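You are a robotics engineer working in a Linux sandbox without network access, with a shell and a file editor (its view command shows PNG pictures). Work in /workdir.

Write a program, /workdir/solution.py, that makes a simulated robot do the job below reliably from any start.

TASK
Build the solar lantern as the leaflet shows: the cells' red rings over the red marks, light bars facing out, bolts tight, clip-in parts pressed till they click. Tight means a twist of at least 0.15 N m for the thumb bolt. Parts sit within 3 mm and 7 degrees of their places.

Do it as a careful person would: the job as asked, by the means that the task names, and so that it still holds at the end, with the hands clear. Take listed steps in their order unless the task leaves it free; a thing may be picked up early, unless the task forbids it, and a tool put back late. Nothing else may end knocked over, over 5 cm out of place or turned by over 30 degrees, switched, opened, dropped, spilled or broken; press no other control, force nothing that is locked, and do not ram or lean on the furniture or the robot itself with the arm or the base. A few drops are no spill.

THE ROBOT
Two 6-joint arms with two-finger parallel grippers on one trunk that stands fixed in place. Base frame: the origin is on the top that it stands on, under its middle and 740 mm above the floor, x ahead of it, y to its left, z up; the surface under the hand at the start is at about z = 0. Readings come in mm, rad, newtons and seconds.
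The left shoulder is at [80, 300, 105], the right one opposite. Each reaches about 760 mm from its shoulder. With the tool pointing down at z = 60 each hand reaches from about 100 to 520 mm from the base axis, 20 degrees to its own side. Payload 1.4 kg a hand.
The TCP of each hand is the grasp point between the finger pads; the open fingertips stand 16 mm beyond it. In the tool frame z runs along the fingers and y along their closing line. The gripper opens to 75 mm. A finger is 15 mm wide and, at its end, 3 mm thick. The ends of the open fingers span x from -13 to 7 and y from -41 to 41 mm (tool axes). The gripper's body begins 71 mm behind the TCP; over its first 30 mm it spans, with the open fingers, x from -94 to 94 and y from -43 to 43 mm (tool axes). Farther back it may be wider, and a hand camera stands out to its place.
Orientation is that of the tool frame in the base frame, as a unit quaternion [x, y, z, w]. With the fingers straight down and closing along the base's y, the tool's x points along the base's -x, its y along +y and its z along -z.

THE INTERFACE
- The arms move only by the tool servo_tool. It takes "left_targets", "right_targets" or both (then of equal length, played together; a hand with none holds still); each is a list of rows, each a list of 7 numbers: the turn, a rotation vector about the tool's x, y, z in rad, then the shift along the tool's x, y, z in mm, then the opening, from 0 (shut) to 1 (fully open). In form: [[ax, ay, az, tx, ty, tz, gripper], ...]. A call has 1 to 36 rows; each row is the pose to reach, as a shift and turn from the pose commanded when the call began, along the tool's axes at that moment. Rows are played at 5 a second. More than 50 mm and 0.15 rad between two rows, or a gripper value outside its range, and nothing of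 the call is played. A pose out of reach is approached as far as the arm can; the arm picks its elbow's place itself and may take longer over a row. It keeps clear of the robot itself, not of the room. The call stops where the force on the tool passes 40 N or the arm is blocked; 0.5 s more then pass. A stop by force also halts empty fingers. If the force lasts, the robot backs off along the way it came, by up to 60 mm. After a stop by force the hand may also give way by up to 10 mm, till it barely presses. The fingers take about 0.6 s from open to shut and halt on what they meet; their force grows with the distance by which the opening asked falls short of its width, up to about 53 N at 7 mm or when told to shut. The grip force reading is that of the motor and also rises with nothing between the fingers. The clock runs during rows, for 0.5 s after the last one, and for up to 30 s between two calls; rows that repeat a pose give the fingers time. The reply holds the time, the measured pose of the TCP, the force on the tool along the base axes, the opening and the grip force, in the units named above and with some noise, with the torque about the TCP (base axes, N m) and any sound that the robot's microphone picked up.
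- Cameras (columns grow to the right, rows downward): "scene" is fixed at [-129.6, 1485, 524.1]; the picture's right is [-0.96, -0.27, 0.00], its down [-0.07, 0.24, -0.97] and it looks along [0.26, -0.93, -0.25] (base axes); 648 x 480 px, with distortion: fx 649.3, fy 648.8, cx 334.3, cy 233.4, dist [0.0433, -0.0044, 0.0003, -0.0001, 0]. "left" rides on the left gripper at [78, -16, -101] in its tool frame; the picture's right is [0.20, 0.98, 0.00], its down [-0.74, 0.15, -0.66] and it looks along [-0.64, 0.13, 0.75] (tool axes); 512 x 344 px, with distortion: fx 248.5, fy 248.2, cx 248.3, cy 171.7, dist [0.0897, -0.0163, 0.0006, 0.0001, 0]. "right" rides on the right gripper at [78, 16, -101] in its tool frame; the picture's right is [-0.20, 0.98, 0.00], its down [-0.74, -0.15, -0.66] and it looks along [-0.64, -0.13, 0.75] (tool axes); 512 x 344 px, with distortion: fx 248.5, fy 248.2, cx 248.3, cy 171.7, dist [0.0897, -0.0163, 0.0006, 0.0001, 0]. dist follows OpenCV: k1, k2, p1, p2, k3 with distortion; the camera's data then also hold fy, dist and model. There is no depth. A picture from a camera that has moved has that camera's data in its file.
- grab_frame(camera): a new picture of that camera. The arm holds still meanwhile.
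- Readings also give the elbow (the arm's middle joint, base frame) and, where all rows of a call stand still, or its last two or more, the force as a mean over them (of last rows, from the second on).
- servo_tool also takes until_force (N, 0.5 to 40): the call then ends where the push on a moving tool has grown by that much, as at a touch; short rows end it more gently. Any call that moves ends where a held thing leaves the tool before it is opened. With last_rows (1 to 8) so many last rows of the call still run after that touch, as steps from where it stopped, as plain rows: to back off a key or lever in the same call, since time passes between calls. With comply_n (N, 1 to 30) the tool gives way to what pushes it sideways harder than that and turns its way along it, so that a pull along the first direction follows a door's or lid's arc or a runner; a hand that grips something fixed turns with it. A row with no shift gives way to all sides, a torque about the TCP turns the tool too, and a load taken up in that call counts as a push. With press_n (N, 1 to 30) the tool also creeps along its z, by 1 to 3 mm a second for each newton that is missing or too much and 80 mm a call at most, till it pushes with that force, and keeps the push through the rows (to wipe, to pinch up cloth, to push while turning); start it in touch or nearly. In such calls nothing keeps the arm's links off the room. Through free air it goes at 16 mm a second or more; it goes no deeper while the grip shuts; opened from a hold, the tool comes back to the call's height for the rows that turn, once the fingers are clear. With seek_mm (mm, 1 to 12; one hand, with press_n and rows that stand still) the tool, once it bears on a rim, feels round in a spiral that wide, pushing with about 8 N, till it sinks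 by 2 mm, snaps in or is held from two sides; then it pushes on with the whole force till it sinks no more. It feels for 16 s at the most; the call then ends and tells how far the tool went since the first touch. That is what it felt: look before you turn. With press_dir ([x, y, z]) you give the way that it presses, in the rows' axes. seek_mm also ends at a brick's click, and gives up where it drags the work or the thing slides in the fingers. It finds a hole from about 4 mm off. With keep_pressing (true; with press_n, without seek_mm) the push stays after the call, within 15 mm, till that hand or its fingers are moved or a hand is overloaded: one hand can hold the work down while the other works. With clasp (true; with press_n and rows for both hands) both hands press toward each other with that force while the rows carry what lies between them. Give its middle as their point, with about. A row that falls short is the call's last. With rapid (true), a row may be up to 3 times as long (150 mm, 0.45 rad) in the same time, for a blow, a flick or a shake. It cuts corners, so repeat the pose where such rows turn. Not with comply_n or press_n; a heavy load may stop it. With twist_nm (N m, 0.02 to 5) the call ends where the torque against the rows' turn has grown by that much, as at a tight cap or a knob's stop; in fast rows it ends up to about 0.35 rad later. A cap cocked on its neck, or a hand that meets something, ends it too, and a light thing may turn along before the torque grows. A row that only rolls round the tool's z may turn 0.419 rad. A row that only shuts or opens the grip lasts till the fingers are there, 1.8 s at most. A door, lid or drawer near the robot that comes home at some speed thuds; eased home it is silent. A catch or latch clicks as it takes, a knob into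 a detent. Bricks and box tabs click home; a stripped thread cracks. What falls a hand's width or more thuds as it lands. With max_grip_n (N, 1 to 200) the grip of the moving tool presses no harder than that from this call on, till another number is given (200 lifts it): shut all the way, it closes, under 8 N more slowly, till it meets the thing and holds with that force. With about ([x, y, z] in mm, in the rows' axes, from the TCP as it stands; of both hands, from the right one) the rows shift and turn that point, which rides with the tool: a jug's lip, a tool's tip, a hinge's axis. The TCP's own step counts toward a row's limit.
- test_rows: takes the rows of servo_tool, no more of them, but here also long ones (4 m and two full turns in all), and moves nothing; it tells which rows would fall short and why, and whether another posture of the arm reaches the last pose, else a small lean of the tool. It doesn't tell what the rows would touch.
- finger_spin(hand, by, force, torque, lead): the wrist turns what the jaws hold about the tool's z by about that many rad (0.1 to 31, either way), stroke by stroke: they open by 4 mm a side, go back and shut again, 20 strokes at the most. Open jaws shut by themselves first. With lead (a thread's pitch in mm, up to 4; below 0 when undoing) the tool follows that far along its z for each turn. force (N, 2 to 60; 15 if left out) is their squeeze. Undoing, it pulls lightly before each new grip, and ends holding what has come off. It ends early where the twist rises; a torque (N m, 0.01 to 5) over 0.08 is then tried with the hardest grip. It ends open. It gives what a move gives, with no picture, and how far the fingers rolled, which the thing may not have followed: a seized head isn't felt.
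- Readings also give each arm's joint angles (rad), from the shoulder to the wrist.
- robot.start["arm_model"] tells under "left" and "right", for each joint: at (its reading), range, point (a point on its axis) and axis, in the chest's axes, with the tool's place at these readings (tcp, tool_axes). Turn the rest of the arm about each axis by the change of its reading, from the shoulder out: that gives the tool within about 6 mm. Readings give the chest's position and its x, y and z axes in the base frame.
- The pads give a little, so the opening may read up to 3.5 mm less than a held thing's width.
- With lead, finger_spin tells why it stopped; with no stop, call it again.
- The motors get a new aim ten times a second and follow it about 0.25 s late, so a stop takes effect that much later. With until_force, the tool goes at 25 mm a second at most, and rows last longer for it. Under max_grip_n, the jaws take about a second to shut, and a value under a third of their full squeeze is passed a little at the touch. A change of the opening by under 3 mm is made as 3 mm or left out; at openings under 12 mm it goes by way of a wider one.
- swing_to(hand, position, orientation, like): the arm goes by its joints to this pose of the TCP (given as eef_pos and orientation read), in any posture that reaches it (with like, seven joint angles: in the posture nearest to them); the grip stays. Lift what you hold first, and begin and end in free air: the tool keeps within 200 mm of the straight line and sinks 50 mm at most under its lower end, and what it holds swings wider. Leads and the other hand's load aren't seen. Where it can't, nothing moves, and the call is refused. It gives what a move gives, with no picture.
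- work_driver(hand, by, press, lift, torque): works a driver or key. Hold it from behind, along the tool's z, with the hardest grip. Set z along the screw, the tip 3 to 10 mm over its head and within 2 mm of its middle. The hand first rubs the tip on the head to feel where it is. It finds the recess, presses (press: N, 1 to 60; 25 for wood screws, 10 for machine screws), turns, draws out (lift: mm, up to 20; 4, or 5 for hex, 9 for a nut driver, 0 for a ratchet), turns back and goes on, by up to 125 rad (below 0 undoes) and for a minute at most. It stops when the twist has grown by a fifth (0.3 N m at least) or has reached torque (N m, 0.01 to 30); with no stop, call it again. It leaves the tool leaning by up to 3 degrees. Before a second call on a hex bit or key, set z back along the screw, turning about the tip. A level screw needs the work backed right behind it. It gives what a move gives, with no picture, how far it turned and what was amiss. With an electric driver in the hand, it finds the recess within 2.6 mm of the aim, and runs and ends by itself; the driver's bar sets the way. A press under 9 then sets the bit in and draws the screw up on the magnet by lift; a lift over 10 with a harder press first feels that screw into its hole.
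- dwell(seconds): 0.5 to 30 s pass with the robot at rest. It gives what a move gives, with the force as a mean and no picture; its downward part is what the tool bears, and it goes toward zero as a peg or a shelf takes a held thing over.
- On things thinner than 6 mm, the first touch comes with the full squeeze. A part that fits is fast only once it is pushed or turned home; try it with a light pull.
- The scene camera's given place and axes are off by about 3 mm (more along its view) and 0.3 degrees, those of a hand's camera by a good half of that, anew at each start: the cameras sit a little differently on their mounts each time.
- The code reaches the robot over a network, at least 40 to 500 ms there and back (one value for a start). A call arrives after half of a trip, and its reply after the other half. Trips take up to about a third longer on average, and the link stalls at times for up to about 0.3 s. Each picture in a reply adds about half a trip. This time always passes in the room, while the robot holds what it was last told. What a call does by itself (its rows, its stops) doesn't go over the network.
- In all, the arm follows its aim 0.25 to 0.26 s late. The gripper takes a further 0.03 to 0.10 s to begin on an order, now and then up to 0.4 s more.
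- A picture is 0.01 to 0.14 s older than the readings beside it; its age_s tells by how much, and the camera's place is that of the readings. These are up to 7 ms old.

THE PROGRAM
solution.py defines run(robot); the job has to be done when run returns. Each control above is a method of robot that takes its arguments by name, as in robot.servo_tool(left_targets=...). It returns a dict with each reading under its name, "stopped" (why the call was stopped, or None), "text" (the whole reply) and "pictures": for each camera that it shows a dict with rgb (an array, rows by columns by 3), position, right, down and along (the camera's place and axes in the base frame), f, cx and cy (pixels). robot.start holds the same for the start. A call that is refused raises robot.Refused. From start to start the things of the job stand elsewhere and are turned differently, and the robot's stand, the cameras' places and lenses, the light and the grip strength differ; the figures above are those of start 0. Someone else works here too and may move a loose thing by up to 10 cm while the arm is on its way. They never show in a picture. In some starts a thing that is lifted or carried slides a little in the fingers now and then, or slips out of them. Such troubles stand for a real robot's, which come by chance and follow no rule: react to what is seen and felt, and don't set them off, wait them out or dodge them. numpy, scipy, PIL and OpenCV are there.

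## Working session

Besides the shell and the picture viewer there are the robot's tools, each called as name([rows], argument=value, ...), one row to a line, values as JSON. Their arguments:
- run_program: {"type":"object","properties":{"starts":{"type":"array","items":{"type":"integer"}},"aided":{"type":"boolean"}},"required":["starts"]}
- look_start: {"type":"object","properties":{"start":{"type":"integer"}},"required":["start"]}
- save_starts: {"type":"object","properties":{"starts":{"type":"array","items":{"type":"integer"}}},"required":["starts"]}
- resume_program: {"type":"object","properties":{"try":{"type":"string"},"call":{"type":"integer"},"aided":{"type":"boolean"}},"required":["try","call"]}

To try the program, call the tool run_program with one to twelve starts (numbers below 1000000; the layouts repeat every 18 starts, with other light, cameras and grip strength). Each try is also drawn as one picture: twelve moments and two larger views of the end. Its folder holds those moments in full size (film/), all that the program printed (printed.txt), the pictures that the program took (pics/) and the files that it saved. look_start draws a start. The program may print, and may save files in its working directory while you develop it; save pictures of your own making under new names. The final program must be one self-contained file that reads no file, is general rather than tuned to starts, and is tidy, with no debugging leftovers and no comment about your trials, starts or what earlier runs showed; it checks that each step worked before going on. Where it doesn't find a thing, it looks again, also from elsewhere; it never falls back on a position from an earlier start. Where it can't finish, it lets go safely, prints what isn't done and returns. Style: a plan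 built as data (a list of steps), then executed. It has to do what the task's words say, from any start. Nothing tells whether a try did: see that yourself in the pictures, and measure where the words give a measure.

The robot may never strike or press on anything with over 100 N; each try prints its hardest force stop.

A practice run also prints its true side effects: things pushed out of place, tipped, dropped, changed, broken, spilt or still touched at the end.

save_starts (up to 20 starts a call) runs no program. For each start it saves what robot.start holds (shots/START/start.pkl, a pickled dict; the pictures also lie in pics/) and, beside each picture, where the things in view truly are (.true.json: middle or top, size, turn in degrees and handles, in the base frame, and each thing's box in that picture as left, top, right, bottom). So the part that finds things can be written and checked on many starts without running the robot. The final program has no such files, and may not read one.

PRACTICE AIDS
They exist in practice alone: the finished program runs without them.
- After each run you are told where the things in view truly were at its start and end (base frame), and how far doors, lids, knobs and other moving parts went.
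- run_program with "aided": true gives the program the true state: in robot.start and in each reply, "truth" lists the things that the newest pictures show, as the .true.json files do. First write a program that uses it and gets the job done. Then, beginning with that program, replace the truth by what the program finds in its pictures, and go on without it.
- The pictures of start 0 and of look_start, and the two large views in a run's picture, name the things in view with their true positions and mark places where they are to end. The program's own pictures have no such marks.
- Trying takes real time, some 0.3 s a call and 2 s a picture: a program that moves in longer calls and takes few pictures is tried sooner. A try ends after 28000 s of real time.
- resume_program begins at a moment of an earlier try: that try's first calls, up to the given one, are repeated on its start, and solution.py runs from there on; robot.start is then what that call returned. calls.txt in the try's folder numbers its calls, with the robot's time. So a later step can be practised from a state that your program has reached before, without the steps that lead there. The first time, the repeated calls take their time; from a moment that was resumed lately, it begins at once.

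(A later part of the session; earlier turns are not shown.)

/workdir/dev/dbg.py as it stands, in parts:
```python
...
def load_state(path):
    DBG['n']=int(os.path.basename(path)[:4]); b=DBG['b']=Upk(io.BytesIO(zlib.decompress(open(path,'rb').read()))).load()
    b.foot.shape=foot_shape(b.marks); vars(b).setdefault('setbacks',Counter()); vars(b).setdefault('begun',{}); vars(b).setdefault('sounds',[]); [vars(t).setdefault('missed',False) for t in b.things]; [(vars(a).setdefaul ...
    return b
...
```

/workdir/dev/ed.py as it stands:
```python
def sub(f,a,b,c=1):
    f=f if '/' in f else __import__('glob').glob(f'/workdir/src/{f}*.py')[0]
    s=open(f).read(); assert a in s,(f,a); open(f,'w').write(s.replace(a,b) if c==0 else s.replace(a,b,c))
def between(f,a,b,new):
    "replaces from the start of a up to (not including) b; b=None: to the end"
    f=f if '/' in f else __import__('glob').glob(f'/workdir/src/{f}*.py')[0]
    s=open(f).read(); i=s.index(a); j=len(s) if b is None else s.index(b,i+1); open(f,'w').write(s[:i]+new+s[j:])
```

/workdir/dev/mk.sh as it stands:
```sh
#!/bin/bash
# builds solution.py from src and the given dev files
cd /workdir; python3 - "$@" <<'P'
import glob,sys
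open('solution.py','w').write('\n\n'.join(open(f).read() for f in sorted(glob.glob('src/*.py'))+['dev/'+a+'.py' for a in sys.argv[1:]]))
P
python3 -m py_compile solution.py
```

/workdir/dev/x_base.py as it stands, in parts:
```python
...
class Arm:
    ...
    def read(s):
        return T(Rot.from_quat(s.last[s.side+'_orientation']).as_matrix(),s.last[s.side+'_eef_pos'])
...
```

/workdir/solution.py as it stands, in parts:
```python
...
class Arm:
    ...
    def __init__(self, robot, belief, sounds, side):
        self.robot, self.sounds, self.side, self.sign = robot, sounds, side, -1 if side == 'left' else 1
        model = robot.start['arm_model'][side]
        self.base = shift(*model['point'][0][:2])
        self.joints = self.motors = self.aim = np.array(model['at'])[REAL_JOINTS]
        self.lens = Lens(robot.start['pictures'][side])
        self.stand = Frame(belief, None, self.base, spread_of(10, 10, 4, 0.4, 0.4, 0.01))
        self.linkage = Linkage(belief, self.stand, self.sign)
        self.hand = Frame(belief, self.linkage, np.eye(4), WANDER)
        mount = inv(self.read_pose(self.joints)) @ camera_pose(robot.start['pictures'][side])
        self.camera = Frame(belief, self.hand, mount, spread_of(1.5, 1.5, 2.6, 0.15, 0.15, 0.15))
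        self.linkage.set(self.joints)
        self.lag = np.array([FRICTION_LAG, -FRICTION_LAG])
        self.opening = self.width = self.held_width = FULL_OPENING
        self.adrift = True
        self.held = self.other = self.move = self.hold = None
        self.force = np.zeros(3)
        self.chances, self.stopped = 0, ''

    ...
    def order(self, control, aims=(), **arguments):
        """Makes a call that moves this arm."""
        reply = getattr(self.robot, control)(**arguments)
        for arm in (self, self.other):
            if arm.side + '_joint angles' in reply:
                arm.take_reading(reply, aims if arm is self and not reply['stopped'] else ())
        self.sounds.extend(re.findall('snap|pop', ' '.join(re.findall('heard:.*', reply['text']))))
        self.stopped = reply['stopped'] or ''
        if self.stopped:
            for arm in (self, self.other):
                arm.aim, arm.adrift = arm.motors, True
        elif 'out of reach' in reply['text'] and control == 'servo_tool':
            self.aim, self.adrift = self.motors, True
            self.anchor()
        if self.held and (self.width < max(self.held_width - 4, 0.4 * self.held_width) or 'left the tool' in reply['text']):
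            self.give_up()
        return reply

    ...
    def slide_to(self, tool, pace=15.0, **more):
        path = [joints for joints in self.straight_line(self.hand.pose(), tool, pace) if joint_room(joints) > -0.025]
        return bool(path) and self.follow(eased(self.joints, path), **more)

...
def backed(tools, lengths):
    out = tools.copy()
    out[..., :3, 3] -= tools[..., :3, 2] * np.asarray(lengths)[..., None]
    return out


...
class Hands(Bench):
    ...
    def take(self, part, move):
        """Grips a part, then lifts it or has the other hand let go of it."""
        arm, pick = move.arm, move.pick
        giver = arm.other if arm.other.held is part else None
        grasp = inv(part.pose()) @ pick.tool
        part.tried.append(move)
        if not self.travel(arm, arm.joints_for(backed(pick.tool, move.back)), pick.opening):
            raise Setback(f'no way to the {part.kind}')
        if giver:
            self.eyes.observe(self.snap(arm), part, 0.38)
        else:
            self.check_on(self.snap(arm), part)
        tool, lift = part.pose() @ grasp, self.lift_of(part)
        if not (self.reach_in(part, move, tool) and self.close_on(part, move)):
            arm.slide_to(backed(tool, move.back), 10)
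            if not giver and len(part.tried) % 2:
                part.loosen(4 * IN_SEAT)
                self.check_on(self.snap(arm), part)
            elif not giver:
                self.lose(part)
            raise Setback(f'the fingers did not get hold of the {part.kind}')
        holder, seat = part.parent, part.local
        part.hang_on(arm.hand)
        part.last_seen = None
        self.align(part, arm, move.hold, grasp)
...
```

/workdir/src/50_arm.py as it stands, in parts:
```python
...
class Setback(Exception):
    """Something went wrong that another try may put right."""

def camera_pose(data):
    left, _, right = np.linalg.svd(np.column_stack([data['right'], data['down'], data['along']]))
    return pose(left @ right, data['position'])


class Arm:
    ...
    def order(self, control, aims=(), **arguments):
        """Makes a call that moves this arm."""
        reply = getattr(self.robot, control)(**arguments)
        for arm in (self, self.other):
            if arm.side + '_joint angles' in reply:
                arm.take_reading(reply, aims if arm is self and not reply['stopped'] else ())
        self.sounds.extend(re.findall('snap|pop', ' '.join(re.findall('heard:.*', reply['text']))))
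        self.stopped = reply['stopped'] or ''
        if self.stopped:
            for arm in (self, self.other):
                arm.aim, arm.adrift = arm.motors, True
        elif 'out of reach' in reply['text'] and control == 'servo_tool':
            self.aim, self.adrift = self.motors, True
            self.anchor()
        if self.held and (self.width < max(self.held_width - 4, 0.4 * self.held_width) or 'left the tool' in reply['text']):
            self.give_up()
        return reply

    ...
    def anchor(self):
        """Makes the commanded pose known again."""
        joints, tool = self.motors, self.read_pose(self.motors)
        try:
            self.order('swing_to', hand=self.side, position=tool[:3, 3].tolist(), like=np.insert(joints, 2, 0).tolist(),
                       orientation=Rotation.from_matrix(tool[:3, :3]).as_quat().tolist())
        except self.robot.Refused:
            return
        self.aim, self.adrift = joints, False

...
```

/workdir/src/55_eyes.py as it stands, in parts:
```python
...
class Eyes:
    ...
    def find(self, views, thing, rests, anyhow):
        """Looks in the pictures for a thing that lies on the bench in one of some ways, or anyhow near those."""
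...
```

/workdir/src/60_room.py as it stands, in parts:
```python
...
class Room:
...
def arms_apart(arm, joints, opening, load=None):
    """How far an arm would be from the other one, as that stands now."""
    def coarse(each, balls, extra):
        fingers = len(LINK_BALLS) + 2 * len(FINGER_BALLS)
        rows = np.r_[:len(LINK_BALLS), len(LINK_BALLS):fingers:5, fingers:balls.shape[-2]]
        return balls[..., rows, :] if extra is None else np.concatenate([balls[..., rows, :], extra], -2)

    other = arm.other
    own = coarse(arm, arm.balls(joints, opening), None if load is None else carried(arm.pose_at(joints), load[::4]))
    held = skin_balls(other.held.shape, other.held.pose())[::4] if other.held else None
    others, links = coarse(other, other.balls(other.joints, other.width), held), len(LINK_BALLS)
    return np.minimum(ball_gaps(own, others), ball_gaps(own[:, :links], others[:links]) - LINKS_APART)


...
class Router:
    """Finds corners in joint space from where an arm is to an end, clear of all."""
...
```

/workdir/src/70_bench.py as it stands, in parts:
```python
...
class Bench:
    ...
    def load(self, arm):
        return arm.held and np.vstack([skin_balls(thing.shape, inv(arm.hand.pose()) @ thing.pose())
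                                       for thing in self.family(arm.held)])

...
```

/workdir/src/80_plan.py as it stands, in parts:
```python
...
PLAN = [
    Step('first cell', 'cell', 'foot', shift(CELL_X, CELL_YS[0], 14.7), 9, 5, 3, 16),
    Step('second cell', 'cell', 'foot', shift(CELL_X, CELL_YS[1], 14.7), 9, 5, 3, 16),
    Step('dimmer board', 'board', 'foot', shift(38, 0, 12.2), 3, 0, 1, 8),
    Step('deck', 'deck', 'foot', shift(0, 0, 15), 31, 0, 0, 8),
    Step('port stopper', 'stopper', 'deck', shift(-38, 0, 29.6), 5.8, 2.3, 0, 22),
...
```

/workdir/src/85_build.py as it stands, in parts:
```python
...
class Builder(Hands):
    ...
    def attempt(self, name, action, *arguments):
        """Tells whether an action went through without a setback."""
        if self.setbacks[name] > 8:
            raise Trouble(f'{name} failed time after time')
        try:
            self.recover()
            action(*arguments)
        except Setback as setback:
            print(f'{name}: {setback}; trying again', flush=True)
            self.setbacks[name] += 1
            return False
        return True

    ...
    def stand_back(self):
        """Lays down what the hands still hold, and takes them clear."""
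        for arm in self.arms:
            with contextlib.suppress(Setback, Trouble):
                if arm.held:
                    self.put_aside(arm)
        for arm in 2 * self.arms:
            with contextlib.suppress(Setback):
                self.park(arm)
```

```bash
cd /workdir; cat > /tmp/e.py <<'E'
exec(open('dev/ed.py').read())
sub('50',"self.chances, self.stopped = 0, ''","self.chances, self.stopped, self.leant = 0, '', False")
sub('50',"""        self.stopped = reply['stopped'] or ''
""","""        self.stopped, self.leant = reply['stopped'] or '', self.leant or 'leant on' in reply['text']
""")
sub('75',"""        part.tried.append(move)
""","""        part.tried.append(move)
        arm.leant = False
""")
sub('75',"""            arm.slide_to(backed(tool, move.back), 10)
            if not giver and len""","""            arm.slide_to(backed(tool, move.back), 10)
            part.tried += [move] * 2 * arm.leant
            if not giver and len""")
E
python3 /tmp/e.py; sed -i "s/vars(a).setdefault('motors',a.joints))/vars(a).setdefault('motors',a.joints),vars(a).setdefault('leant',False))/" dev/dbg.py; dev/mk.sh; python3 - <<'E'
import ast,re,collections
s=open('/workdir/solution.py').read(); t=ast.parse(s)
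uses=collections.Counter()
for n in ast.walk(t):
    if isinstance(n,ast.Name) and isinstance(n.ctx,ast.Load): uses[n.id]+=1
    if isinstance(n,ast.Attribute) and isinstance(n.ctx,ast.Load): uses[n.attr]+=1
for n in ast.walk(t):
    if isinstance(n,(ast.FunctionDef,ast.ClassDef)) and not uses[n.name] and not n.name.startswith('__'): print('unused def',n.name)
    if isinstance(n,ast.Attribute) and isinstance(n.ctx,ast.Store) and not uses[n.attr]: print('unused attr',n.attr,n.lineno)
    if isinstance(n,(ast.Import,ast.ImportFrom)):
        for a in n.names:
            if not uses[(a.asname or a.name).split('.')[0]]: print('unused import',a.name)
for n in t.body:
    if isinstance(n,ast.Assign):
        for x in ast.walk(n):
            if isinstance(x,ast.Name) and isinstance(x.ctx,ast.Store) and not uses[x.id]: print('unused const',x.id)
for f in ast.walk(t):
    if isinstance(f,ast.FunctionDef):
        loads={x.id for x in ast.walk(f) if isinstance(x,ast.Name) and isinstance(x.ctx,ast.Load)}
        for x in ast.walk(f):
            if isinstance(x,ast.Name) and isinstance(x.ctx,ast.Store) and x.id not in loads and x.id!='_': print('unused local',f.name,x.id)
        for a in f.args.args:
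            if a.arg not in loads and a.arg not in('self','_'): print('unused arg',f.name,a.arg)
names=[n.name for n in t.body if isinstance(n,(ast.FunctionDef,ast.ClassDef))]
print([k for k,v in collections.Counter(names).items() if v>1], len(s.splitlines()), max(map(len,s.splitlines())))
E
sed -n 1,22p solution.py; cat src/90_run.py; grep -n "open(\|truth\|print(" solution.py
```

```text
unused const _
unused arg coarse each
[] 3440 135
import contextlib
import copy
import functools
import itertools
import re
from collections import Counter, namedtuple

import cv2
import numpy as np
from scipy.linalg import block_diag
from scipy.ndimage import distance_transform_edt, gaussian_filter1d, map_coordinates
from scipy.sparse.csgraph import dijkstra
from scipy.spatial import ConvexHull
from scipy.spatial.distance import cdist
from scipy.spatial.transform import Rotation

# ---------------------------------------------------------------- geometry
# Lengths are in mm. Poses are 4 x 4 matrices. Twists are (shift, turn in rad).

DEG = np.pi / 180
EX, EY, EZ = np.eye(3)

def run(robot):
    builder = Builder(robot)
    try:
        builder.build(PLAN)
    except (Trouble, Setback, robot.Refused) as trouble:
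        print(f'Stopped: {trouble}')
    builder.stand_back()
    undone = [step.name for step in builder.undone(PLAN)]
    print('Not done: ' + ', '.join(undone) if undone else 'The lantern is built.')
3403:            print(f'{name}: {setback}; trying again', flush=True)
3437:        print(f'Stopped: {trouble}')
3440:    print('Not done: ' + ', '.join(undone) if undone else 'The lantern is built.')
```

```bash
cd /workdir; cat src/70_bench.py
```

```text
# ---------------------------------------------------------------- looking about and getting about

SURVEY = {  # swivel, radius and roll of each hand for the first look at the bench
    'left': [(45, 230, -50), (15, 290, 0), (30, 290, 50), (15, 230, 50), (-30, 170, -50), (-60, 230, 50), (-45, 290, 100)],
    'right': [(-30, 170, -50), (0, 230, -100), (15, 170, -50), (45, 290, -100), (15, 290, 0), (30, 230, 50), (-15, 170, 100)],
}
LOOSE_KINDS = ('deck', 'foot', 'roof', 'tray', 'pillar rack', 'bar rack', 'handle', 'disc', 'globe', 'core', 'stopper', 'knob')
IN_SEAT, ASKEW = spread_of(0.5, 0.5, 0.4, 0.7, 0.7, 1), spread_of(2, 2, 2, 3, 3, 3)
HALF_TURN = rot_z(180)


class Trouble(Exception):
    """The job cannot go on."""


class Bench:
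    """The robot with all that it knows of the bench."""

    def __init__(self, robot):
        self.robot, self.belief, self.clutter = robot, Belief(), Clutter()
        self.sounds = []  # a clip snaps as it takes, and pops as it lets go
        left, right = self.arms = [Arm(robot, self.belief, self.sounds, side) for side in SURVEY]
        left.other, right.other = right, left
        self.things = [Thing(self.belief, kind) for kind in LOOSE_KINDS]
        for holder in [self.one(kind) for kind in SEATS]:
            for kind, seat in SEATS[holder.kind]:
                self.things.append(Thing(self.belief, kind))
                self.things[-1].put(holder, seat, IN_SEAT)
                self.things[-1].homes = [(holder, seat)]
        for kind, seat in SPARE_SEATS.items():
            self.one(kind).homes = [(self.one('tray'), seat)]
        self.eyes = Eyes(self.belief, self.things)
        self.hazards, self.marks = [], []

    def one(self, kind):
        return next(thing for thing in self.things if thing.kind == kind)

    def family(self, thing):
        """A thing and all that it carries."""
        return [thing] + [each for other in self.things if other.parent is thing for each in self.family(other)]

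    def lose(self, thing):
        for each in self.family(thing):
            each.known = False
        thing.lose()

    def room(self, *without):
        room = Room(self.clutter, [(thing.shape, thing.pose()) for thing in self.things
                                   if thing.known and thing not in without])
        room.hazards = self.hazards
        return room

    def load(self, arm):
        return arm.held and np.vstack([skin_balls(thing.shape, inv(arm.hand.pose()) @ thing.pose())
                                       for thing in self.family(arm.held)])

    @staticmethod
    def rest_posture(arm, swivel=25):
        return posture(arm, -swivel * arm.sign, 210, 200, 20, 0)

    def go(self, arm, joints, opening, thorough):
        """Takes an arm to some joint readings round all that is known. None tells that there is no way."""
        room = self.room(*self.family(arm.held) if arm.held else ())
        route = Router(room, arm, joints, arm.width if arm.held else max(opening, arm.opening), self.load(arm)).find(thorough)
        if route is None:
            return None
        if arm.adrift:
            arm.anchor()
        return arm.follow(arm.joint_line(route), opening) and norm((arm.joints - joints) * SWEEP) < 15

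    def park(self, arm, swivel=25):
        rest = self.rest_posture(arm, swivel)
        return norm(arm.joints - rest) > 0.1 and self.go(arm, rest, arm.opening, True) is not None

    def travel(self, arm, joints, opening=None, thorough=True):
        """Like go, but a free hand that is in the way makes room. Tells whether the arm got there."""
        opening = arm.opening if opening is None else opening
        for count in range(3):
            arrived = self.go(arm, joints, opening, thorough and count > 0)
            if arrived:
                return True
            made_room = not arm.other.held and self.park(arm.other, 60 if count else 25)
            if arrived is None and not made_room and (count or not thorough):
                break
        return False

    def snap(self, arm):
        """Takes a picture, and notes any loose part that is missing from it: someone may have moved it."""
        reply = self.robot.grab_frame(camera=arm.side)
        for each in self.arms:
            each.settle()
        view = View(arm, reply['pictures'][arm.side])
        for thing in self.things:
            if thing.known and not thing.parent and thing.kind not in ('foot', *SEATS):
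                thing.missed |= view.lacks(thing)
        return view

    def view_of(self, arm, points, **wishes):
        """Takes a free hand's camera to where it sees some points. Gives the picture, or None."""
        for count, joints in enumerate(itertools.islice(viewpoints(self.room(), arm, points, **wishes), 6)):
            if self.travel(arm, joints, 0, thorough=count == 3):
                return self.snap(arm)
        return None

    def nearest_view(self, points, **wishes):
        """Like view_of, with the nearest free hand that can do it. Gives a list of one picture or none."""
        for arm in sorted(self.arms, key=lambda arm: norm(arm.base[:3, 3] - points.mean(0))):
            view = not arm.held and self.view_of(arm, points, **wishes)
            if view:
                return [view]
        return []

    def look_over(self):
        """Pictures of the whole bench, before anything is known of it."""
        views = []
        for arm in self.arms:
            arm.anchor()
            arm.follow(arm.joint_line([arm.joints, posture(arm, arm.sign * arm.joints[0] / DEG, 240, 200, 15, 0)]), 0)
        for arm in self.arms:
            for swivel, radius, roll in SURVEY[arm.side]:
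                arm.follow(arm.joint_line([arm.joints, posture(arm, swivel, radius, 200, 15, roll)]))
                views.append(self.snap(arm))
            arm.follow(arm.joint_line([arm.joints, self.rest_posture(arm)]))
        return views

    def survey(self):
        views = self.look_over()
        for arm in self.arms:
            self.eyes.gauge(arm, np.mean([view.picture.rgb for view in views if view.arm is arm], 0), 0, (16, 12, 8, 5, 3))
            self.eyes.gauge(arm, self.robot.start['pictures'][arm.side]['rgb'], self.robot.start[arm.side + '_gripper_width'],
                            (8, 6, 4, 3))
        for kind in LOOSE_KINDS:
            self.find(views, self.one(kind), anyhow=False)
        for view in views:
            self.clutter.note(view, self.things)
        for thing in self.things:
            if thing.known:
                self.examine(thing, views)

    def looks_of(self, thing):
        """A lantern shows its topmost plate, and a holder that has been half emptied shows its own grey."""
        family = self.family(thing)
        plates = [each for each in family[1:] if each.looks.paint == 'green']
        if plates:
            spot = apply(inv(thing.pose()) @ plates[-1].pose(), plates[-1].looks.spot)
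            return thing.looks._replace(paint='green', spot=spot, area=5000)
        if len(family) <= len(SEATS.get(thing.kind, ())):
            return thing.looks._replace(paint='grey', spot=thing.shape.high * EZ, area=3.5 * thing.shape.high[:2].prod())
        return thing.looks

    def find(self, views, thing, anyhow):
        """Looks in some pictures for a thing with all that it carries, lying as usual or anyhow."""
        for holder, seat in thing.homes:
            if holder.known:
                before = self.belief.save()
                thing.put(holder, seat, IN_SEAT)
                thing.known = True
                scores = [self.eyes.observe(view, thing, shaken=ASKEW) or 0 for view in self.eyes.best_views(views, thing, 3)]
                if scores and np.mean(scores) > 0.5:
                    return True
                self.belief.restore(before)
        family, own = self.family(thing), (thing.shape, thing.looks)
        thing.looks = self.looks_of(thing)
        thing.shape = Shape(*[solid.moved(inv(thing.pose()) @ each.pose()) for each in family for solid in each.shape.solids],
                            bevel=thing.shape.bevel)
        for each in family:
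            each.known = False
        found = self.eyes.find(views, thing, thing.looks.rests[:None if anyhow else 1], anyhow and len(family) == 1)
        thing.shape, thing.looks = own
        for each in family:
            each.known = found
        return found

    def search_views(self, near):
        """Pictures of one patch of the bench after another, wherever a lost thing is then the likeliest to be."""
        spots = np.array(list(itertools.product(*[range(low, high, 30) for low, high in BENCH_AREA.T], [22.0])))
        ranges = cdist(spots, [arm.base[:3, 3] for arm in self.arms]).min(1)
        odds = 0.02 * (ranges > 65) * np.exp(-(ranges / 480) ** 4)
        if near is None:
            odds *= np.where(self.clutter.is_bare(spots), 0.2, 1)
        else:
            odds += 1 / (1 + (norm(spots[:, :2] - near[:2]) / 80) ** 2) ** 2
        apart, eyes = cdist(spots, spots), []
        for count in range(24):
            patch = np.flatnonzero(apart[np.argmax(np.exp(-(apart / 90) ** 2) @ odds)] < 125)
            points = spots[self.eyes.dice.choice(patch, 24, p=odds[patch] / odds[patch].sum())]
            odds[patch] *= 0.7
            for view in self.nearest_view(points, span=min(230 + 25 * count, 290), pitch=58, unlike=eyes[-2:]):
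                eyes.append(view.camera()[:3, 3])
                odds[view.shows(spots, self.room().scene, 20) & (norm(spots - eyes[-1]) < 430)] *= 0.25
                yield view

    def locate(self, thing):
        """Looks for a thing from one place after another, and keeps off the places where it may stand."""
        if thing.last_seen is not None:
            height = max((each.pose()[2, 3] - thing.pose()[2, 3] + each.shape.high[2]) for each in self.family(thing))
            self.hazards = [(Shape(rod('dark', 200 + 2 * thing.shape.reach, 0, height)), shift(*thing.last_seen[:2]))]
        views = []
        for view in self.search_views(thing.last_seen):
            views.append(view)
            if not self.find(views[-3:], thing, anyhow=True):
                continue
            points = apply(thing.pose(), spread_over(thing.shape.skin, 30))
            views += self.nearest_view(points, span=210, pitch=48, unlike=[view.camera()[:3, 3]])
            if self.find(views[-3:], thing, anyhow=True):
                for each in self.family(thing):
                    self.clutter.excuse(each)
                self.examine(thing, views)
                break
        self.hazards = []
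        return thing.known

    def examine(self, thing, views):
        """Reads the details of a thing. The stopper shows how it lies only from near and from its end."""
        if thing.kind == 'stopper' and not thing.parent:
            views = views + self.nearest_view(apply(thing.pose(), thing.shape.skin), span=160, facing=thing.pose()[:3, 1])
        if views:
            self.read_details(views, thing)

    def read_details(self, views, thing):
        """Settles which way round a thing lies, and where the foot has its red marks. Tells whether it was mistaken."""
        if thing.kind == 'stopper' and not thing.parent:
            return self.eyes.reconsider(views, thing, [rot_y(roll) for roll in (90, 180, 270)])
        if thing.kind == 'deck':
            thing.lead += sum(self.eyes.port_lead(view, thing) for view in self.eyes.best_views(views, thing, 3))
        if thing.kind in ('cell', 'bar'):
            turned, lead = self.eyes.prefer(views, thing, [(thing.shape, UPRIGHT), (thing.shape, HALF_TURN)])
            thing.lead += -lead if turned else lead
        if thing.lead < -0.02:
            thing.turn_about(HALF_TURN)
            thing.lead *= -1
            return True
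        if thing.kind == 'foot' and len(self.family(thing)) == 1:
            self.marks = []
            for y in CELL_YS:
                places = [(CELL_X + way * MARK_OFFSET, y) for way in (1, -1)]
                self.marks.append(places[self.eyes.prefer(views, thing, [(foot_shape([xy]), UPRIGHT) for xy in places])[0]])
            thing.shape = foot_shape(self.marks)
        return False
```

```bash
cd /workdir; cat > /tmp/e.py <<'E'
exec(open('dev/ed.py').read())
sub('10',"import contextlib\n",'''"""Builds the solar lantern with two arms.

PLAN, near the end, lists the steps. The hands' cameras find the parts by their colours and outlines, and one shared
belief keeps track of the parts and of the arms' errors. Each step is checked by sight, touch or sound, and is tried
again after a setback.
"""
import contextlib
''')
sub('60',"def coarse(each, balls, extra):","def coarse(balls, extra):")
sub('60',"coarse(arm, arm.balls","coarse(arm.balls")
sub('60',"coarse(other, other.balls","coarse(other.balls")
sub('70',"""        route = Router(room, arm, joints, arm.width if arm.held else max(opening, arm.opening), self.load(arm)).find(thorough)
""","""        widest = arm.width if arm.held else max(opening, arm.opening)
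        route = Router(room, arm, joints, widest, self.load(arm)).find(thorough) if np.isfinite(joints).all() else None
""")
sub('85',"""        except Setback as setback:
            print(f'{name}: {setback}; trying again', flush=True)
""","""        except (Setback, ValueError) as setback:  # the latter comes of reckoning with a pose out of reach
            print(f'{name}: {setback}; trying again', flush=True)
""")
sub('50',"""        reply = getattr(self.robot, control)(**arguments)
""","""        try:
            reply = getattr(self.robot, control)(**arguments)
        except self.robot.Refused as refusal:
            self.aim, self.adrift = self.motors, True
            raise Setback(f'a move was refused ({refusal})') from refusal
""")
sub('50',"""        except self.robot.Refused:
            return
""","""        except Refusal:
            return
""")
sub('50',"raise Setback(f'a move was refused ({refusal})') from refusal","raise Refusal(f'a move was refused ({refusal})') from refusal")
sub('50',"def camera_pose(data):",'''class Refusal(Setback):
    """The robot would not make a move."""


def camera_pose(data):''')
sub('90',"except (Trouble, Setback, robot.Refused) as trouble:","except (Trouble, Setback) as trouble:")
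E
python3 /tmp/e.py; sed -n '/    def order/,/return reply/p;/    def anchor/,/adrift = joints/p' src/50_arm.py; grep -c REFUSED runs/03[4-7]*/dbg.txt | grep -v ":0"; grep -h REFUSED runs/03[4-7]*/dbg.txt | cut -c1-200 | head
```

```text
    def order(self, control, aims=(), **arguments):
        """Makes a call that moves this arm."""
        try:
            reply = getattr(self.robot, control)(**arguments)
        except self.robot.Refused as refusal:
            self.aim, self.adrift = self.motors, True
            raise Refusal(f'a move was refused ({refusal})') from refusal
        for arm in (self, self.other):
            if arm.side + '_joint angles' in reply:
                arm.take_reading(reply, aims if arm is self and not reply['stopped'] else ())
        self.sounds.extend(re.findall('snap|pop', ' '.join(re.findall('heard:.*', reply['text']))))
        self.stopped, self.leant = reply['stopped'] or '', self.leant or 'leant on' in reply['text']
        if self.stopped:
            for arm in (self, self.other):
                arm.aim, arm.adrift = arm.motors, True
        elif 'out of reach' in reply['text'] and control == 'servo_tool':
            self.aim, self.adrift = self.motors, True
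            self.anchor()
        if self.held and (self.width < max(self.held_width - 4, 0.4 * self.held_width) or 'left the tool' in reply['text']):
            self.give_up()
        return reply
    def anchor(self):
        """Makes the commanded pose known again."""
        joints, tool = self.motors, self.read_pose(self.motors)
        try:
            self.order('swing_to', hand=self.side, position=tool[:3, 3].tolist(), like=np.insert(joints, 2, 0).tolist(),
                       orientation=Rotation.from_matrix(tool[:3, :3]).as_quat().tolist())
        except Refusal:
            return
        self.aim, self.adrift = joints, False
runs/035_start41/dbg.txt:1
673 REFUSED swing_to it found no way there; nothing moved
```

```bash
cd /workdir; cat > /tmp/e.py <<'E'
exec(open('dev/ed.py').read())
between('50',"        try:\n            reply = getattr","        for arm in (self, self.other):","        reply = getattr(self.robot, control)(**arguments)\n")
sub('50',"except Refusal:","except self.robot.Refused:")
between('50',"class Refusal","def camera_pose","")
sub('90',"except (Trouble, Setback) as trouble:","except (Trouble, Setback, robot.Refused) as trouble:")
sub('85',"""        except (Setback, ValueError) as setback:  # the latter comes of reckoning with a pose out of reach
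            print(f'{name}: {setback}; trying again', flush=True)
""","""        except (Setback, self.robot.Refused, ValueError) as setback:  # the last comes of a pose far out of reach
            print(f'{name}: {setback}; trying again', flush=True)
            for arm in self.arms:
                arm.adrift |= not isinstance(setback, Setback)
""")
sub('85',"with contextlib.suppress(Setback, Trouble):","with contextlib.suppress(Setback, Trouble, self.robot.Refused):")
E
python3 /tmp/e.py; diff <(cat bak/src_037/50_arm.py) src/50_arm.py; dev/mk.sh dbg x_run; cp -r src bak/src_041
```

```text
41c41
<         self.chances = 0
---
>         self.chances, self.stopped, self.leant = 0, '', False
104c104,105
<         if reply['stopped']:
---
>         self.stopped, self.leant = reply['stopped'] or '', self.leant or 'leant on' in reply['text']
>         if self.stopped:
```

run_program(starts=[69,70,72,75,76,81,82,83,85,89], aided=true)

```text
start 69: the program ran to its end; ended at 2016 s after 1032 calls; force stops 0; side effects: none; picture: runs/041_start69/film.png
truly, at the start (base frame, mm): lantern foot middle [366.0, 94.0, 10.0], turned -130.0 degrees; dimmer board middle [182.0, 273.0, 37.0], turned -100.0 degrees; lantern deck middle [418.0, 275.0, 20.0], turned -91.0 degrees; lamp core middle [466.0, 91.0, 19.0], turned 10.0 degrees; light bar middle [320.0, -43.0, 29.0], turned -77.0 degrees; light bar middle [329.0, -84.0, 29.0], turned -77.0 degrees; light bar middle [339.0, -125.0, 29.0], turned -77.0 degrees; light bar middle [348.0, -166.0, 29.0], turned -77.0 degrees; lantern globe middle [245.0, -67.0, 37.0], turned -6.0 degrees; mirror disc middle [115.0, -147.0, 9.0], turned -176.0 degrees; lantern pillar middle [476.0, -52.0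, 54.0], turned -101.0 degrees; lantern pillar middle [467.0, -99.0, 54.0], turned -101.0 degrees; lantern roof middle [501.0, 274.0, 8.0], turned -92.0 degrees; lantern cell middle [182.0, 350.0, 16.0], turned -100.0 degrees; lantern cell middle [217.0, 344.0, 16.0], turned 80.0 degrees; dimmer knob middle [513.0, 89.0, 8.0], turned -18.0 degrees
truly, at the end (base frame, mm): lantern foot middle [317.0, 90.0, 10.0], turned 103.0 degrees; lantern deck middle [317.0, 90.0, 35.0], turned 103.0 degrees; lamp core middle [318.0, 90.0, 59.0], turned -77.0 degrees; light bar middle [328.0, 93.0, 70.0], turned 103.0 degrees; light bar middle [315.0, 101.0, 70.0], turned -168.0 degrees; lantern globe middle [317.0, 90.0, 72.0], turned -17.0 degrees; mirror disc middle [317.0, 91.0, 109.0], turned 32.0 degrees; lantern pillar middle [331.0, 32.0, 79.0], turned -48.0 degrees; lantern pillar middle [304.0, 149.0, 79.0], turned -100.0 degrees; lantern roof middle [318.0, 90.0, 125.0], turned 103.0 degrees; dimmer knob middle [308.0, 127.0, 44.0], turned -12.0 degrees; port stopper middle [326.0, 53.0, 37.0], turned 104.0 degrees; thumb bolt middle [331.0, 32.0, 77.0], turned -82.0 degrees; thumb bolt middle [303.0, 149.0, 77.0], turned -101.0 degrees; wide solar panel middle [318.0, 90.0, 133.0], turned 103.0 degrees; lantern handle middle [318.0, 90.0, 150.0], turned 104.0 degrees
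dimmer knob: the knob is not where it was; trying again
handle: the handle does not lie in the fingers as planned; trying again
handle: the handle does not go in; trying again
The lantern is built.

start 70: the program ran to its end; ended at 2317 s after 995 calls; force stops 0; side effects: none; picture: runs/041_start70/film.png
truly, at the start (base frame, mm): lantern foot middle [175.0, -73.0, 10.0], turned -174.0 degrees; dimmer board middle [191.0, 209.0, 37.0], turned -105.0 degrees; lantern deck middle [415.0, 234.0, 20.0], turned -95.0 degrees; lamp core middle [273.0, -263.0, 19.0], turned -112.0 degrees; light bar middle [359.0, -146.0, 29.0], turned -102.0 degrees; light bar middle [351.0, -188.0, 29.0], turned -102.0 degrees; light bar middle [342.0, -229.0, 29.0], turned -102.0 degrees; light bar middle [334.0, -270.0, 29.0], turned -102.0 degrees; lantern globe middle [317.0, -59.0, 37.0], turned 169.0 degrees; mirror disc middle [599.0, -262.0, 9.0], turned 169.0 degrees; lantern pillar middle [484.0, -82.0, 54.0], turned -85.0 degrees; lantern pillar middle [488.0, -130.0, 54.0], turned -85.0 degrees; lantern roof middle [502.0, 172.0, 8.0], turned -92.0 degrees; lantern cell middle [198.0, 286.0, 16.0], turned -105.0 degrees; lantern cell middle [233.0, 276.0, 16.0], turned 75.0 degrees; dimmer knob middle [420.0, -283.0, 8.0], turned 27.0 degrees
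truly, at the end (base frame, mm): lantern foot middle [236.0, 29.0, 10.0], turned 138.0 degrees; lantern deck middle [235.0, 29.0, 35.0], turned 138.0 degrees; lantern pillar middle [191.0, 70.0, 79.0], turned -57.0 degrees; lantern roof middle [235.0, 29.0, 125.0], turned 138.0 degrees; thumb bolt middle [280.0, -11.0, 77.0], turned -98.0 degrees; thumb bolt middle [191.0, 69.0, 77.0], turned -63.0 degrees; wide solar panel middle [235.0, 29.0, 133.0], turned 138.0 degrees; lantern handle middle [235.0, 29.0, 150.0], turned 138.0 degrees; green torch shell middle [358.0, -401.0, 11.0], turned -2.0 degrees; lantern parts holder middle [228.0, 224.0, 10.0], turned -105.0 degrees; torch cell middle [423.0, -497.0, 18.0], turned 90.0 degrees; light bar holder middle [346.0, -208.0, 9.0], turned -102.0 degrees; narrow solar panel middle [469.0, -497.0, 24.0], turned -90.0 degrees; push button middle [421.0, -567.0, 19.0], turned -90.0 degrees; switch board middle [467.0, -567.0, 29.0], turned -90.0 degrees; torch parts holder middle [447.0, -572.0, 19.0], turned -90.0 degrees
thumb bolt 2: the bolt does not lie in the fingers as planned; trying again
The lantern is built.

start 72: the program ran to its end; ended at 2199 s after 1014 calls; force stops 0; side effects: none; picture: runs/041_start72/film.png
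truly, at the start (base frame, mm): lantern foot middle [282.0, 14.0, 10.0], turned 174.0 degrees; dimmer board middle [207.0, 176.0, 37.0], turned -122.0 degrees; lantern deck middle [415.0, 238.0, 20.0], turned -84.0 degrees; lamp core middle [410.0, 117.0, 19.0], turned -119.0 degrees; light bar middle [373.0, -101.0, 29.0], turned -95.0 degrees; light bar middle [369.0, -143.0, 29.0], turned -95.0 degrees; light bar middle [365.0, -185.0, 29.0], turned -95.0 degrees; light bar middle [361.0, -227.0, 29.0], turned -95.0 degrees; lantern globe middle [196.0, -213.0, 37.0], turned -172.0 degrees; lantern pillar middle [452.0, -160.0, 54.0], turned -83.0 degrees; lantern pillar middle [459.0, -208.0, 54.0], turned -83.0 degrees; lantern roof middle [501.0, 213.0, 8.0], turned -92.0 degrees; lantern cell middle [235.0, 248.0, 16.0], turned -122.0 degrees; lantern cell middle [265.0, 229.0, 16.0], turned 58.0 degrees; dimmer knob middle [149.0, 37.0, 8.0], turned -57.0 degrees; port stopper middle [264.0, -134.0, 6.0], turned 24.0 degrees
truly, at the end (base frame, mm): lantern foot middle [344.0, 31.0, 10.0], turned 158.0 degrees; lantern deck middle [344.0, 31.0, 35.0], turned 158.0 degrees; lamp core middle [344.0, 32.0, 59.0], turned -112.0 degrees; light bar middle [348.0, 42.0, 70.0], turned 158.0 degrees; light bar middle [334.0, 36.0, 70.0], turned -112.0 degrees; light bar middle [340.0, 22.0, 70.0], turned -22.0 degrees; light bar middle [354.0, 28.0, 70.0], turned 68.0 degrees; lantern globe middle [344.0, 32.0, 72.0], turned -74.0 degrees; mirror disc middle [345.0, 32.0, 109.0], turned -72.0 degrees; lantern pillar middle [400.0, 9.0, 79.0], turned -37.0 degrees; lantern pillar middle [289.0, 54.0, 79.0], turned -38.0 degrees; lantern roof middle [345.0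, 32.0, 125.0], turned -22.0 degrees; dimmer knob middle [309.0, 46.0, 44.0], turned -30.0 degrees; port stopper middle [379.0, 17.0, 37.0], turned -21.0 degrees; thumb bolt middle [400.0, 9.0, 77.0], turned -96.0 degrees; thumb bolt middle [289.0, 54.0, 77.0], turned -59.0 degrees
The lantern is built.

start 75: the program ran to its end; ended at 1993 s after 1005 calls; force stops 0; side effects: none; picture: runs/041_start75/film.png
truly, at the start (base frame, mm): lantern foot middle [328.0, -99.0, 10.0], turned -167.0 degrees; dimmer board middle [257.0, 109.0, 37.0], turned -92.0 degrees; lantern deck middle [412.0, 170.0, 20.0], turned -88.0 degrees; lamp core middle [190.0, -77.0, 19.0], turned -72.0 degrees; light bar middle [336.0, -197.0, 29.0], turned -97.0 degrees; light bar middle [332.0, -239.0, 29.0], turned -97.0 degrees; light bar middle [327.0, -281.0, 29.0], turned -97.0 degrees; light bar middle [322.0, -322.0, 29.0], turned -97.0 degrees; lantern globe middle [333.0, -410.0, 37.0], turned 34.0 degrees; mirror disc middle [456.0, -4.0, 9.0], turned -53.0 degrees; lantern pillar middle [482.0, -216.0, 54.0], turned -95.0 degrees; lantern pillar middle [477.0, -264.0, 54.0], turned -95.0 degrees; lantern roof middle [505.0, 133.0, 8.0], turned -89.0 degrees; lantern cell middle [246.0, 185.0, 16.0], turned -92.0 degrees; lantern cell middle [282.0, 184.0, 16.0], turned 88.0 degrees; dimmer knob middle [189.0, 5.0, 8.0], turned 141.0 degrees
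truly, at the end (base frame, mm): lantern foot middle [286.0, -47.0, 10.0], turned -39.0 degrees; lantern deck middle [286.0, -47.0, 35.0], turned -39.0 degrees; lamp core middle [286.0, -47.0, 59.0], turned -39.0 degrees; lantern globe middle [286.0, -47.0, 72.0], turned 109.0 degrees; lantern pillar middle [240.0, -9.0, 79.0], turned -54.0 degrees; lantern roof middle [286.0, -47.0, 125.0], turned -39.0 degrees; port stopper middle [257.0, -23.0, 37.0], turned 140.0 degrees; thumb bolt middle [240.0, -8.0, 77.0], turned -46.0 degrees; thumb bolt middle [333.0, -85.0, 77.0], turned -76.0 degrees; wide solar panel middle [286.0, -47.0, 133.0], turned -40.0 degrees; lantern handle middle [286.0, -47.0, 150.0], turned -39.0 degrees; light bar holder middle [328.0, -260.0, 9.0], turned -97.0 degrees; green torch shell middle [358.0, -501.0, 11.0], turned -2.0 degrees; bolt holder middle [475.0, -291.0, 16.0], turned -95.0 degrees; torch cell middle [423.0, -597.0, 18.0], turned 90.0 degrees; lantern parts holder middle [290.0, 132.0, 10.0], turned -92.0 degrees
deck: the deck is not where it was; trying again
The lantern is built.

start 76: the program ran to its end; ended at 2227 s after 1014 calls; force stops 0; side effects: none; picture: runs/041_start76/film.png
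truly, at the start (base frame, mm): lantern foot middle [308.0, -71.0, 10.0], turned -28.0 degrees; dimmer board middle [217.0, 139.0, 37.0], turned -122.0 degrees; lantern deck middle [428.0, 118.0, 20.0], turned -92.0 degrees; lamp core middle [217.0, -223.0, 19.0], turned 69.0 degrees; light bar middle [370.0, -186.0, 29.0], turned -90.0 degrees; light bar middle [369.0, -228.0, 29.0], turned -90.0 degrees; light bar middle [369.0, -270.0, 29.0], turned -90.0 degrees; light bar middle [369.0, -312.0, 29.0], turned -90.0 degrees; mirror disc middle [177.0, -85.0, 9.0], turned -56.0 degrees; lantern pillar middle [478.0, -142.0, 54.0], turned -90.0 degrees; lantern pillar middle [477.0, -190.0, 54.0], turned -90.0 degrees; lantern roof middle [509.0, 105.0, 8.0], turned -90.0 degrees; lantern cell middle [246.0, 211.0, 16.0], turned -122.0 degrees; lantern cell middle [276.0, 192.0, 16.0], turned 58.0 degrees; dimmer knob middle [453.0, -350.0, 8.0], turned 58.0 degrees; port stopper middle [445.0, 245.0, 6.0], turned 37.0 degrees
truly, at the end (base frame, mm): lantern foot middle [310.0, -70.0, 10.0], turned -24.0 degrees; lantern deck middle [309.0, -70.0, 35.0], turned -24.0 degrees; lamp core middle [309.0, -70.0, 59.0], turned 156.0 degrees; light bar middle [304.0, -80.0, 70.0], turned -24.0 degrees; light bar middle [319.0, -75.0, 70.0], turned 66.0 degrees; light bar middle [313.0, -61.0, 70.0], turned 156.0 degrees; light bar middle [299.0, -65.0, 70.0], turned -114.0 degrees; lantern globe middle [309.0, -70.0, 72.0], turned -118.0 degrees; mirror disc middle [309.0, -71.0, 109.0], turned 166.0 degrees; lantern pillar middle [254.0, -46.0, 79.0], turned -55.0 degrees; lantern pillar middle [364.0, -95.0, 79.0], turned -169.0 degrees; lantern roof middle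 [309.0, -70.0, 125.0], turned -25.0 degrees; dimmer knob middle [344.0, -86.0, 44.0], turned -97.0 degrees; port stopper middle [275.0, -55.0, 37.0], turned 154.0 degrees; thumb bolt middle [255.0, -45.0, 77.0], turned -86.0 degrees; thumb bolt middle [364.0, -95.0, 77.0], turned -77.0 degrees
handle: the handle does not lie in the fingers as planned; trying again
The lantern is built.

start 81: the program ran to its end; ended at 2199 s after 1090 calls; force stops 0; side effects: none; picture: runs/041_start81/film.png
truly, at the start (base frame, mm): lantern foot middle [365.0, 296.0, 10.0], turned 157.0 degrees; dimmer board middle [265.0, 494.0, 37.0], turned -90.0 degrees; lantern deck middle [416.0, 613.0, 20.0], turned -82.0 degrees; light bar middle [322.0, 132.0, 29.0], turned -64.0 degrees; light bar middle [340.0, 94.0, 29.0], turned -64.0 degrees; light bar middle [359.0, 56.0, 29.0], turned -64.0 degrees; light bar middle [378.0, 19.0, 29.0], turned -64.0 degrees; lantern globe middle [136.0, 41.0, 37.0], turned 23.0 degrees; mirror disc middle [222.0, 124.0, 9.0], turned 48.0 degrees; lantern pillar middle [458.0, 192.0, 54.0], turned -92.0 degrees; lantern pillar middle [456.0, 144.0, 54.0], turned -92.0 degrees; lantern roof middle [558.0, 497.0, 8.0], turned -70.0 degrees; lantern cell middle [251.0, 570.0, 16.0], turned -90.0 degrees; lantern cell middle [287.0, 570.0, 16.0], turned 90.0 degrees; dimmer knob middle [401.0, 441.0, 8.0], turned 94.0 degrees; port stopper middle [282.0, 687.0, 6.0], turned -110.0 degrees
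truly, at the end (base frame, mm): lantern foot middle [251.0, 222.0, 10.0], turned 158.0 degrees; lantern deck middle [251.0, 222.0, 35.0], turned 158.0 degrees; lamp core middle [251.0, 223.0, 59.0], turned -112.0 degrees; light bar middle [256.0, 233.0, 70.0], turned 159.0 degrees; light bar middle [242.0, 227.0, 70.0], turned -112.0 degrees; light bar middle [246.0, 212.0, 70.0], turned -22.0 degrees; lantern globe middle [251.0, 223.0, 72.0], turned 78.0 degrees; mirror disc middle [251.0, 223.0, 109.0], turned 40.0 degrees; lantern pillar middle [307.0, 200.0, 79.0], turned -98.0 degrees; lantern pillar middle [196.0, 245.0, 79.0], turned 8.0 degrees; lantern roof middle [251.0, 222.0, 125.0], turned -22.0 degrees; dimmer knob middle [216.0, 237.0, 44.0], turned 2.0 degrees; port stopper middle [286.0, 208.0, 37.0], turned 159.0 degrees; thumb bolt middle [307.0, 200.0, 77.0], turned -133.0 degrees; thumb bolt middle [195.0, 245.0, 77.0], turned -41.0 degrees; wide solar panel middle [251.0, 222.0, 133.0], turned 158.0 degrees
thumb bolt 2: the fingers did not get hold of the bolt; trying again
The lantern is built.

start 82: the program ran to its end; ended at 2192 s after 1024 calls; force stops 0; side effects: none; picture: runs/041_start82/film.png
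truly, at the start (base frame, mm): lantern foot middle [376.0, 58.0, 10.0], turned -86.0 degrees; dimmer board middle [196.0, 151.0, 37.0], turned -78.0 degrees; lantern deck middle [399.0, 229.0, 20.0], turned -75.0 degrees; lamp core middle [492.0, -270.0, 19.0], turned 143.0 degrees; light bar middle [412.0, -148.0, 29.0], turned -94.0 degrees; light bar middle [409.0, -190.0, 29.0], turned -94.0 degrees; light bar middle [406.0, -232.0, 29.0], turned -94.0 degrees; light bar middle [403.0, -274.0, 29.0], turned -94.0 degrees; lantern globe middle [483.0, 66.0, 37.0], turned -102.0 degrees; mirror disc middle [279.0, -81.0, 9.0], turned 126.0 degrees; lantern pillar middle [500.0, -51.0, 54.0], turned -91.0 degrees; lantern pillar middle [500.0, -99.0, 54.0], turned -91.0 degrees; lantern roof middle [510.0, 188.0, 8.0], turned -92.0 degrees; lantern cell middle [167.0, 222.0, 16.0], turned -78.0 degrees; lantern cell middle [203.0, 230.0, 16.0], turned 102.0 degrees; port stopper middle [208.0, 358.0, 6.0], turned -15.0 degrees
truly, at the end (base frame, mm): lantern foot middle [295.0, 18.0, 10.0], turned 160.0 degrees; lantern deck middle [295.0, 18.0, 35.0], turned 160.0 degrees; lamp core middle [295.0, 18.0, 59.0], turned -19.0 degrees; light bar middle [299.0, 28.0, 70.0], turned 161.0 degrees; light bar middle [285.0, 22.0, 70.0], turned -109.0 degrees; lantern globe middle [295.0, 18.0, 72.0], turned -36.0 degrees; mirror disc middle [295.0, 19.0, 109.0], turned 1.0 degrees; lantern pillar middle [351.0, -2.0, 79.0], turned -36.0 degrees; lantern pillar middle [238.0, 39.0, 79.0], turned -50.0 degrees; lantern roof middle [295.0, 18.0, 125.0], turned -20.0 degrees; dimmer knob middle [259.0, 31.0, 44.0], turned -45.0 degrees; port stopper middle [331.0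, 5.0, 37.0], turned 161.0 degrees; thumb bolt middle [351.0, -3.0, 77.0], turned -102.0 degrees; thumb bolt middle [238.0, 38.0, 77.0], turned -51.0 degrees; wide solar panel middle [295.0, 18.0, 133.0], turned -20.0 degrees; lantern handle middle [295.0, 18.0, 150.0], turned 159.0 degrees
globe: the globe is not where it was; trying again
The lantern is built.

start 83: the program ran to its end; ended at 2123 s after 955 calls; force stops 0; side effects: none; picture: runs/041_start83/film.png
truly, at the start (base frame, mm): lantern foot middle [290.0, 21.0, 10.0], turned 1.0 degrees; lantern deck middle [422.0, 198.0, 20.0], turned -90.0 degrees; lamp core middle [415.0, 85.0, 19.0], turned -52.0 degrees; light bar middle [337.0, -159.0, 29.0], turned -90.0 degrees; light bar middle [336.0, -201.0, 29.0], turned -90.0 degrees; light bar middle [336.0, -243.0, 29.0], turned -90.0 degrees; light bar middle [336.0, -285.0, 29.0], turned -90.0 degrees; lantern globe middle [106.0, -71.0, 37.0], turned 133.0 degrees; mirror disc middle [186.0, -317.0, 9.0], turned -113.0 degrees; lantern pillar middle [447.0, -80.0, 54.0], turned -84.0 degrees; lantern pillar middle [452.0, -128.0, 54.0], turned -84.0 degrees; lantern roof middle [507.0, 214.0, 8.0], turned -92.0 degrees; lantern cell middle [247.0, 281.0, 16.0], turned -87.0 degrees; lantern cell middle [283.0, 283.0, 16.0], turned 93.0 degrees; dimmer knob middle [382.0, -55.0, 8.0], turned -15.0 degrees; port stopper middle [410.0, 34.0, 6.0], turned -113.0 degrees
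truly, at the end (base frame, mm): lantern foot middle [290.0, 21.0, 10.0], turned 0.0 degrees; lantern deck middle [290.0, 21.0, 35.0], turned 0.0 degrees; lamp core middle [290.0, 21.0, 59.0], turned -89.0 degrees; light bar middle [289.0, 11.0, 70.0], turned 1.0 degrees; light bar middle [289.0, 32.0, 70.0], turned -179.0 degrees; light bar middle [278.0, 21.0, 70.0], turned -89.0 degrees; lantern globe middle [290.0, 21.0, 72.0], turned -42.0 degrees; mirror disc middle [290.0, 22.0, 109.0], turned -118.0 degrees; lantern pillar middle [230.0, 20.0, 79.0], turned -60.0 degrees; lantern pillar middle [349.0, 21.0, 79.0], turned 75.0 degrees; lantern roof middle [290.0, 20.0, 125.0], turned 0.0 degrees; dimmer knob middle [328.0, 21.0, 44.0], turned 3.0 degrees; port stopper middle [252.0, 21.0, 37.0], turned 180.0 degrees; thumb bolt middle [230.0, 21.0, 77.0], turned -71.0 degrees; thumb bolt middle [350.0, 21.0, 77.0], turned -70.0 degrees; wide solar panel middle [290.0, 20.0, 133.0], turned 0.0 degrees
port stopper: the fingers did not get hold of the stopper; trying again
The lantern is built.

start 85: the program ran to its end; ended at 2262 s after 980 calls; force stops 0; side effects: none; picture: runs/041_start85/film.png
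truly, at the start (base frame, mm): lantern foot middle [275.0, 298.0, 10.0], turned -97.0 degrees; dimmer board middle [220.0, 474.0, 37.0], turned -91.0 degrees; lantern deck middle [376.0, 469.0, 20.0], turned -92.0 degrees; light bar middle [307.0, 113.0, 29.0], turned -88.0 degrees; light bar middle [308.0, 72.0, 29.0], turned -88.0 degrees; light bar middle [310.0, 30.0, 29.0], turned -88.0 degrees; light bar middle [311.0, -12.0, 29.0], turned -88.0 degrees; lantern globe middle [171.0, 207.0, 37.0], turned -83.0 degrees; mirror disc middle [130.0, -29.0, 9.0], turned -23.0 degrees; lantern pillar middle [429.0, 207.0, 54.0], turned -86.0 degrees; lantern pillar middle [432.0, 159.0, 54.0], turned -86.0 degrees; lantern roof middle [453.0, 442.0, 8.0], turned -92.0 degrees; lantern cell middle [207.0, 550.0, 16.0], turned -91.0 degrees; lantern cell middle [243.0, 550.0, 16.0], turned 89.0 degrees; dimmer knob middle [174.0, 357.0, 8.0], turned 76.0 degrees; port stopper middle [247.0, 184.0, 6.0], turned -180.0 degrees
truly, at the end (base frame, mm): lantern foot middle [207.0, 83.0, 10.0], turned -120.0 degrees; lantern deck middle [207.0, 83.0, 35.0], turned -120.0 degrees; lamp core middle [208.0, 83.0, 59.0], turned -120.0 degrees; light bar middle [213.0, 93.0, 70.0], turned 150.0 degrees; light bar middle [203.0, 73.0, 70.0], turned -30.0 degrees; light bar middle [198.0, 88.0, 70.0], turned -120.0 degrees; lantern globe middle [207.0, 83.0, 72.0], turned -111.0 degrees; mirror disc middle [207.0, 83.0, 109.0], turned -88.0 degrees; lantern pillar middle [237.0, 134.0, 79.0], turned -105.0 degrees; lantern pillar middle [177.0, 30.0, 79.0], turned -120.0 degrees; lantern roof middle [207.0, 83.0, 125.0], turned 60.0 degrees; dimmer knob middle [188.0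, 50.0, 44.0], turned 52.0 degrees; port stopper middle [226.0, 115.0, 37.0], turned -120.0 degrees; thumb bolt middle [237.0, 135.0, 77.0], turned -135.0 degrees; thumb bolt middle [177.0, 31.0, 77.0], turned -157.0 degrees; wide solar panel middle [207.0, 83.0, 133.0], turned -120.0 degrees
port stopper: the stopper does not lie in the fingers as planned; trying again
port stopper: the stopper does not lie in the fingers as planned; trying again
roof: the roof does not lie in the fingers as planned; trying again
The lantern is built.

start 89: the program ran to its end; ended at 2034 s after 980 calls; force stops 0; side effects: none; picture: runs/041_start89/film.png
truly, at the start (base frame, mm): lantern foot middle [201.0, -207.0, 10.0], turned -10.0 degrees; dimmer board middle [265.0, 94.0, 37.0], turned -90.0 degrees; lantern deck middle [454.0, 147.0, 20.0], turned -72.0 degrees; lamp core middle [419.0, -80.0, 19.0], turned -97.0 degrees; light bar middle [332.0, -235.0, 29.0], turned -85.0 degrees; light bar middle [335.0, -277.0, 29.0], turned -85.0 degrees; light bar middle [338.0, -319.0, 29.0], turned -85.0 degrees; light bar middle [342.0, -361.0, 29.0], turned -85.0 degrees; lantern globe middle [320.0, -93.0, 37.0], turned -108.0 degrees; mirror disc middle [205.0, -114.0, 9.0], turned 180.0 degrees; lantern pillar middle [457.0, -200.0, 54.0], turned -91.0 degrees; lantern pillar middle [456.0, -248.0, 54.0], turned -91.0 degrees; lantern roof middle [488.0, -76.0, 8.0], turned -92.0 degrees; lantern cell middle [287.0, 170.0, 16.0], turned 90.0 degrees; dimmer knob middle [258.0, -66.0, 8.0], turned -113.0 degrees; port stopper middle [146.0, -88.0, 6.0], turned 79.0 degrees
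truly, at the end (base frame, mm): lantern foot middle [290.0, -165.0, 10.0], turned 5.0 degrees; lantern deck middle [290.0, -165.0, 35.0], turned 5.0 degrees; lamp core middle [290.0, -165.0, 59.0], turned -174.0 degrees; light bar middle [300.0, -164.0, 70.0], turned 96.0 degrees; light bar middle [288.0, -154.0, 70.0], turned -174.0 degrees; light bar middle [279.0, -166.0, 70.0], turned -84.0 degrees; lantern globe middle [290.0, -165.0, 72.0], turned -122.0 degrees; mirror disc middle [290.0, -165.0, 109.0], turned -151.0 degrees; lantern pillar middle [230.0, -171.0, 79.0], turned -100.0 degrees; lantern pillar middle [350.0, -160.0, 79.0], turned -160.0 degrees; lantern roof middle [290.0, -165.0, 125.0], turned -175.0 degrees; dimmer knob middle [327.0, -161.0, 44.0], turned 129.0 degrees; port stopper middle [252.0, -169.0, 37.0], turned -175.0 degrees; thumb bolt middle [230.0, -171.0, 77.0], turned -88.0 degrees; thumb bolt middle [350.0, -160.0, 77.0], turned -92.0 degrees; wide solar panel middle [290.0, -165.0, 133.0], turned -175.0 degrees
roof: the roof slipped out of the fingers; trying again
thumb bolt 1: the bolt does not lie in the fingers as planned; trying again
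The lantern is built.
```

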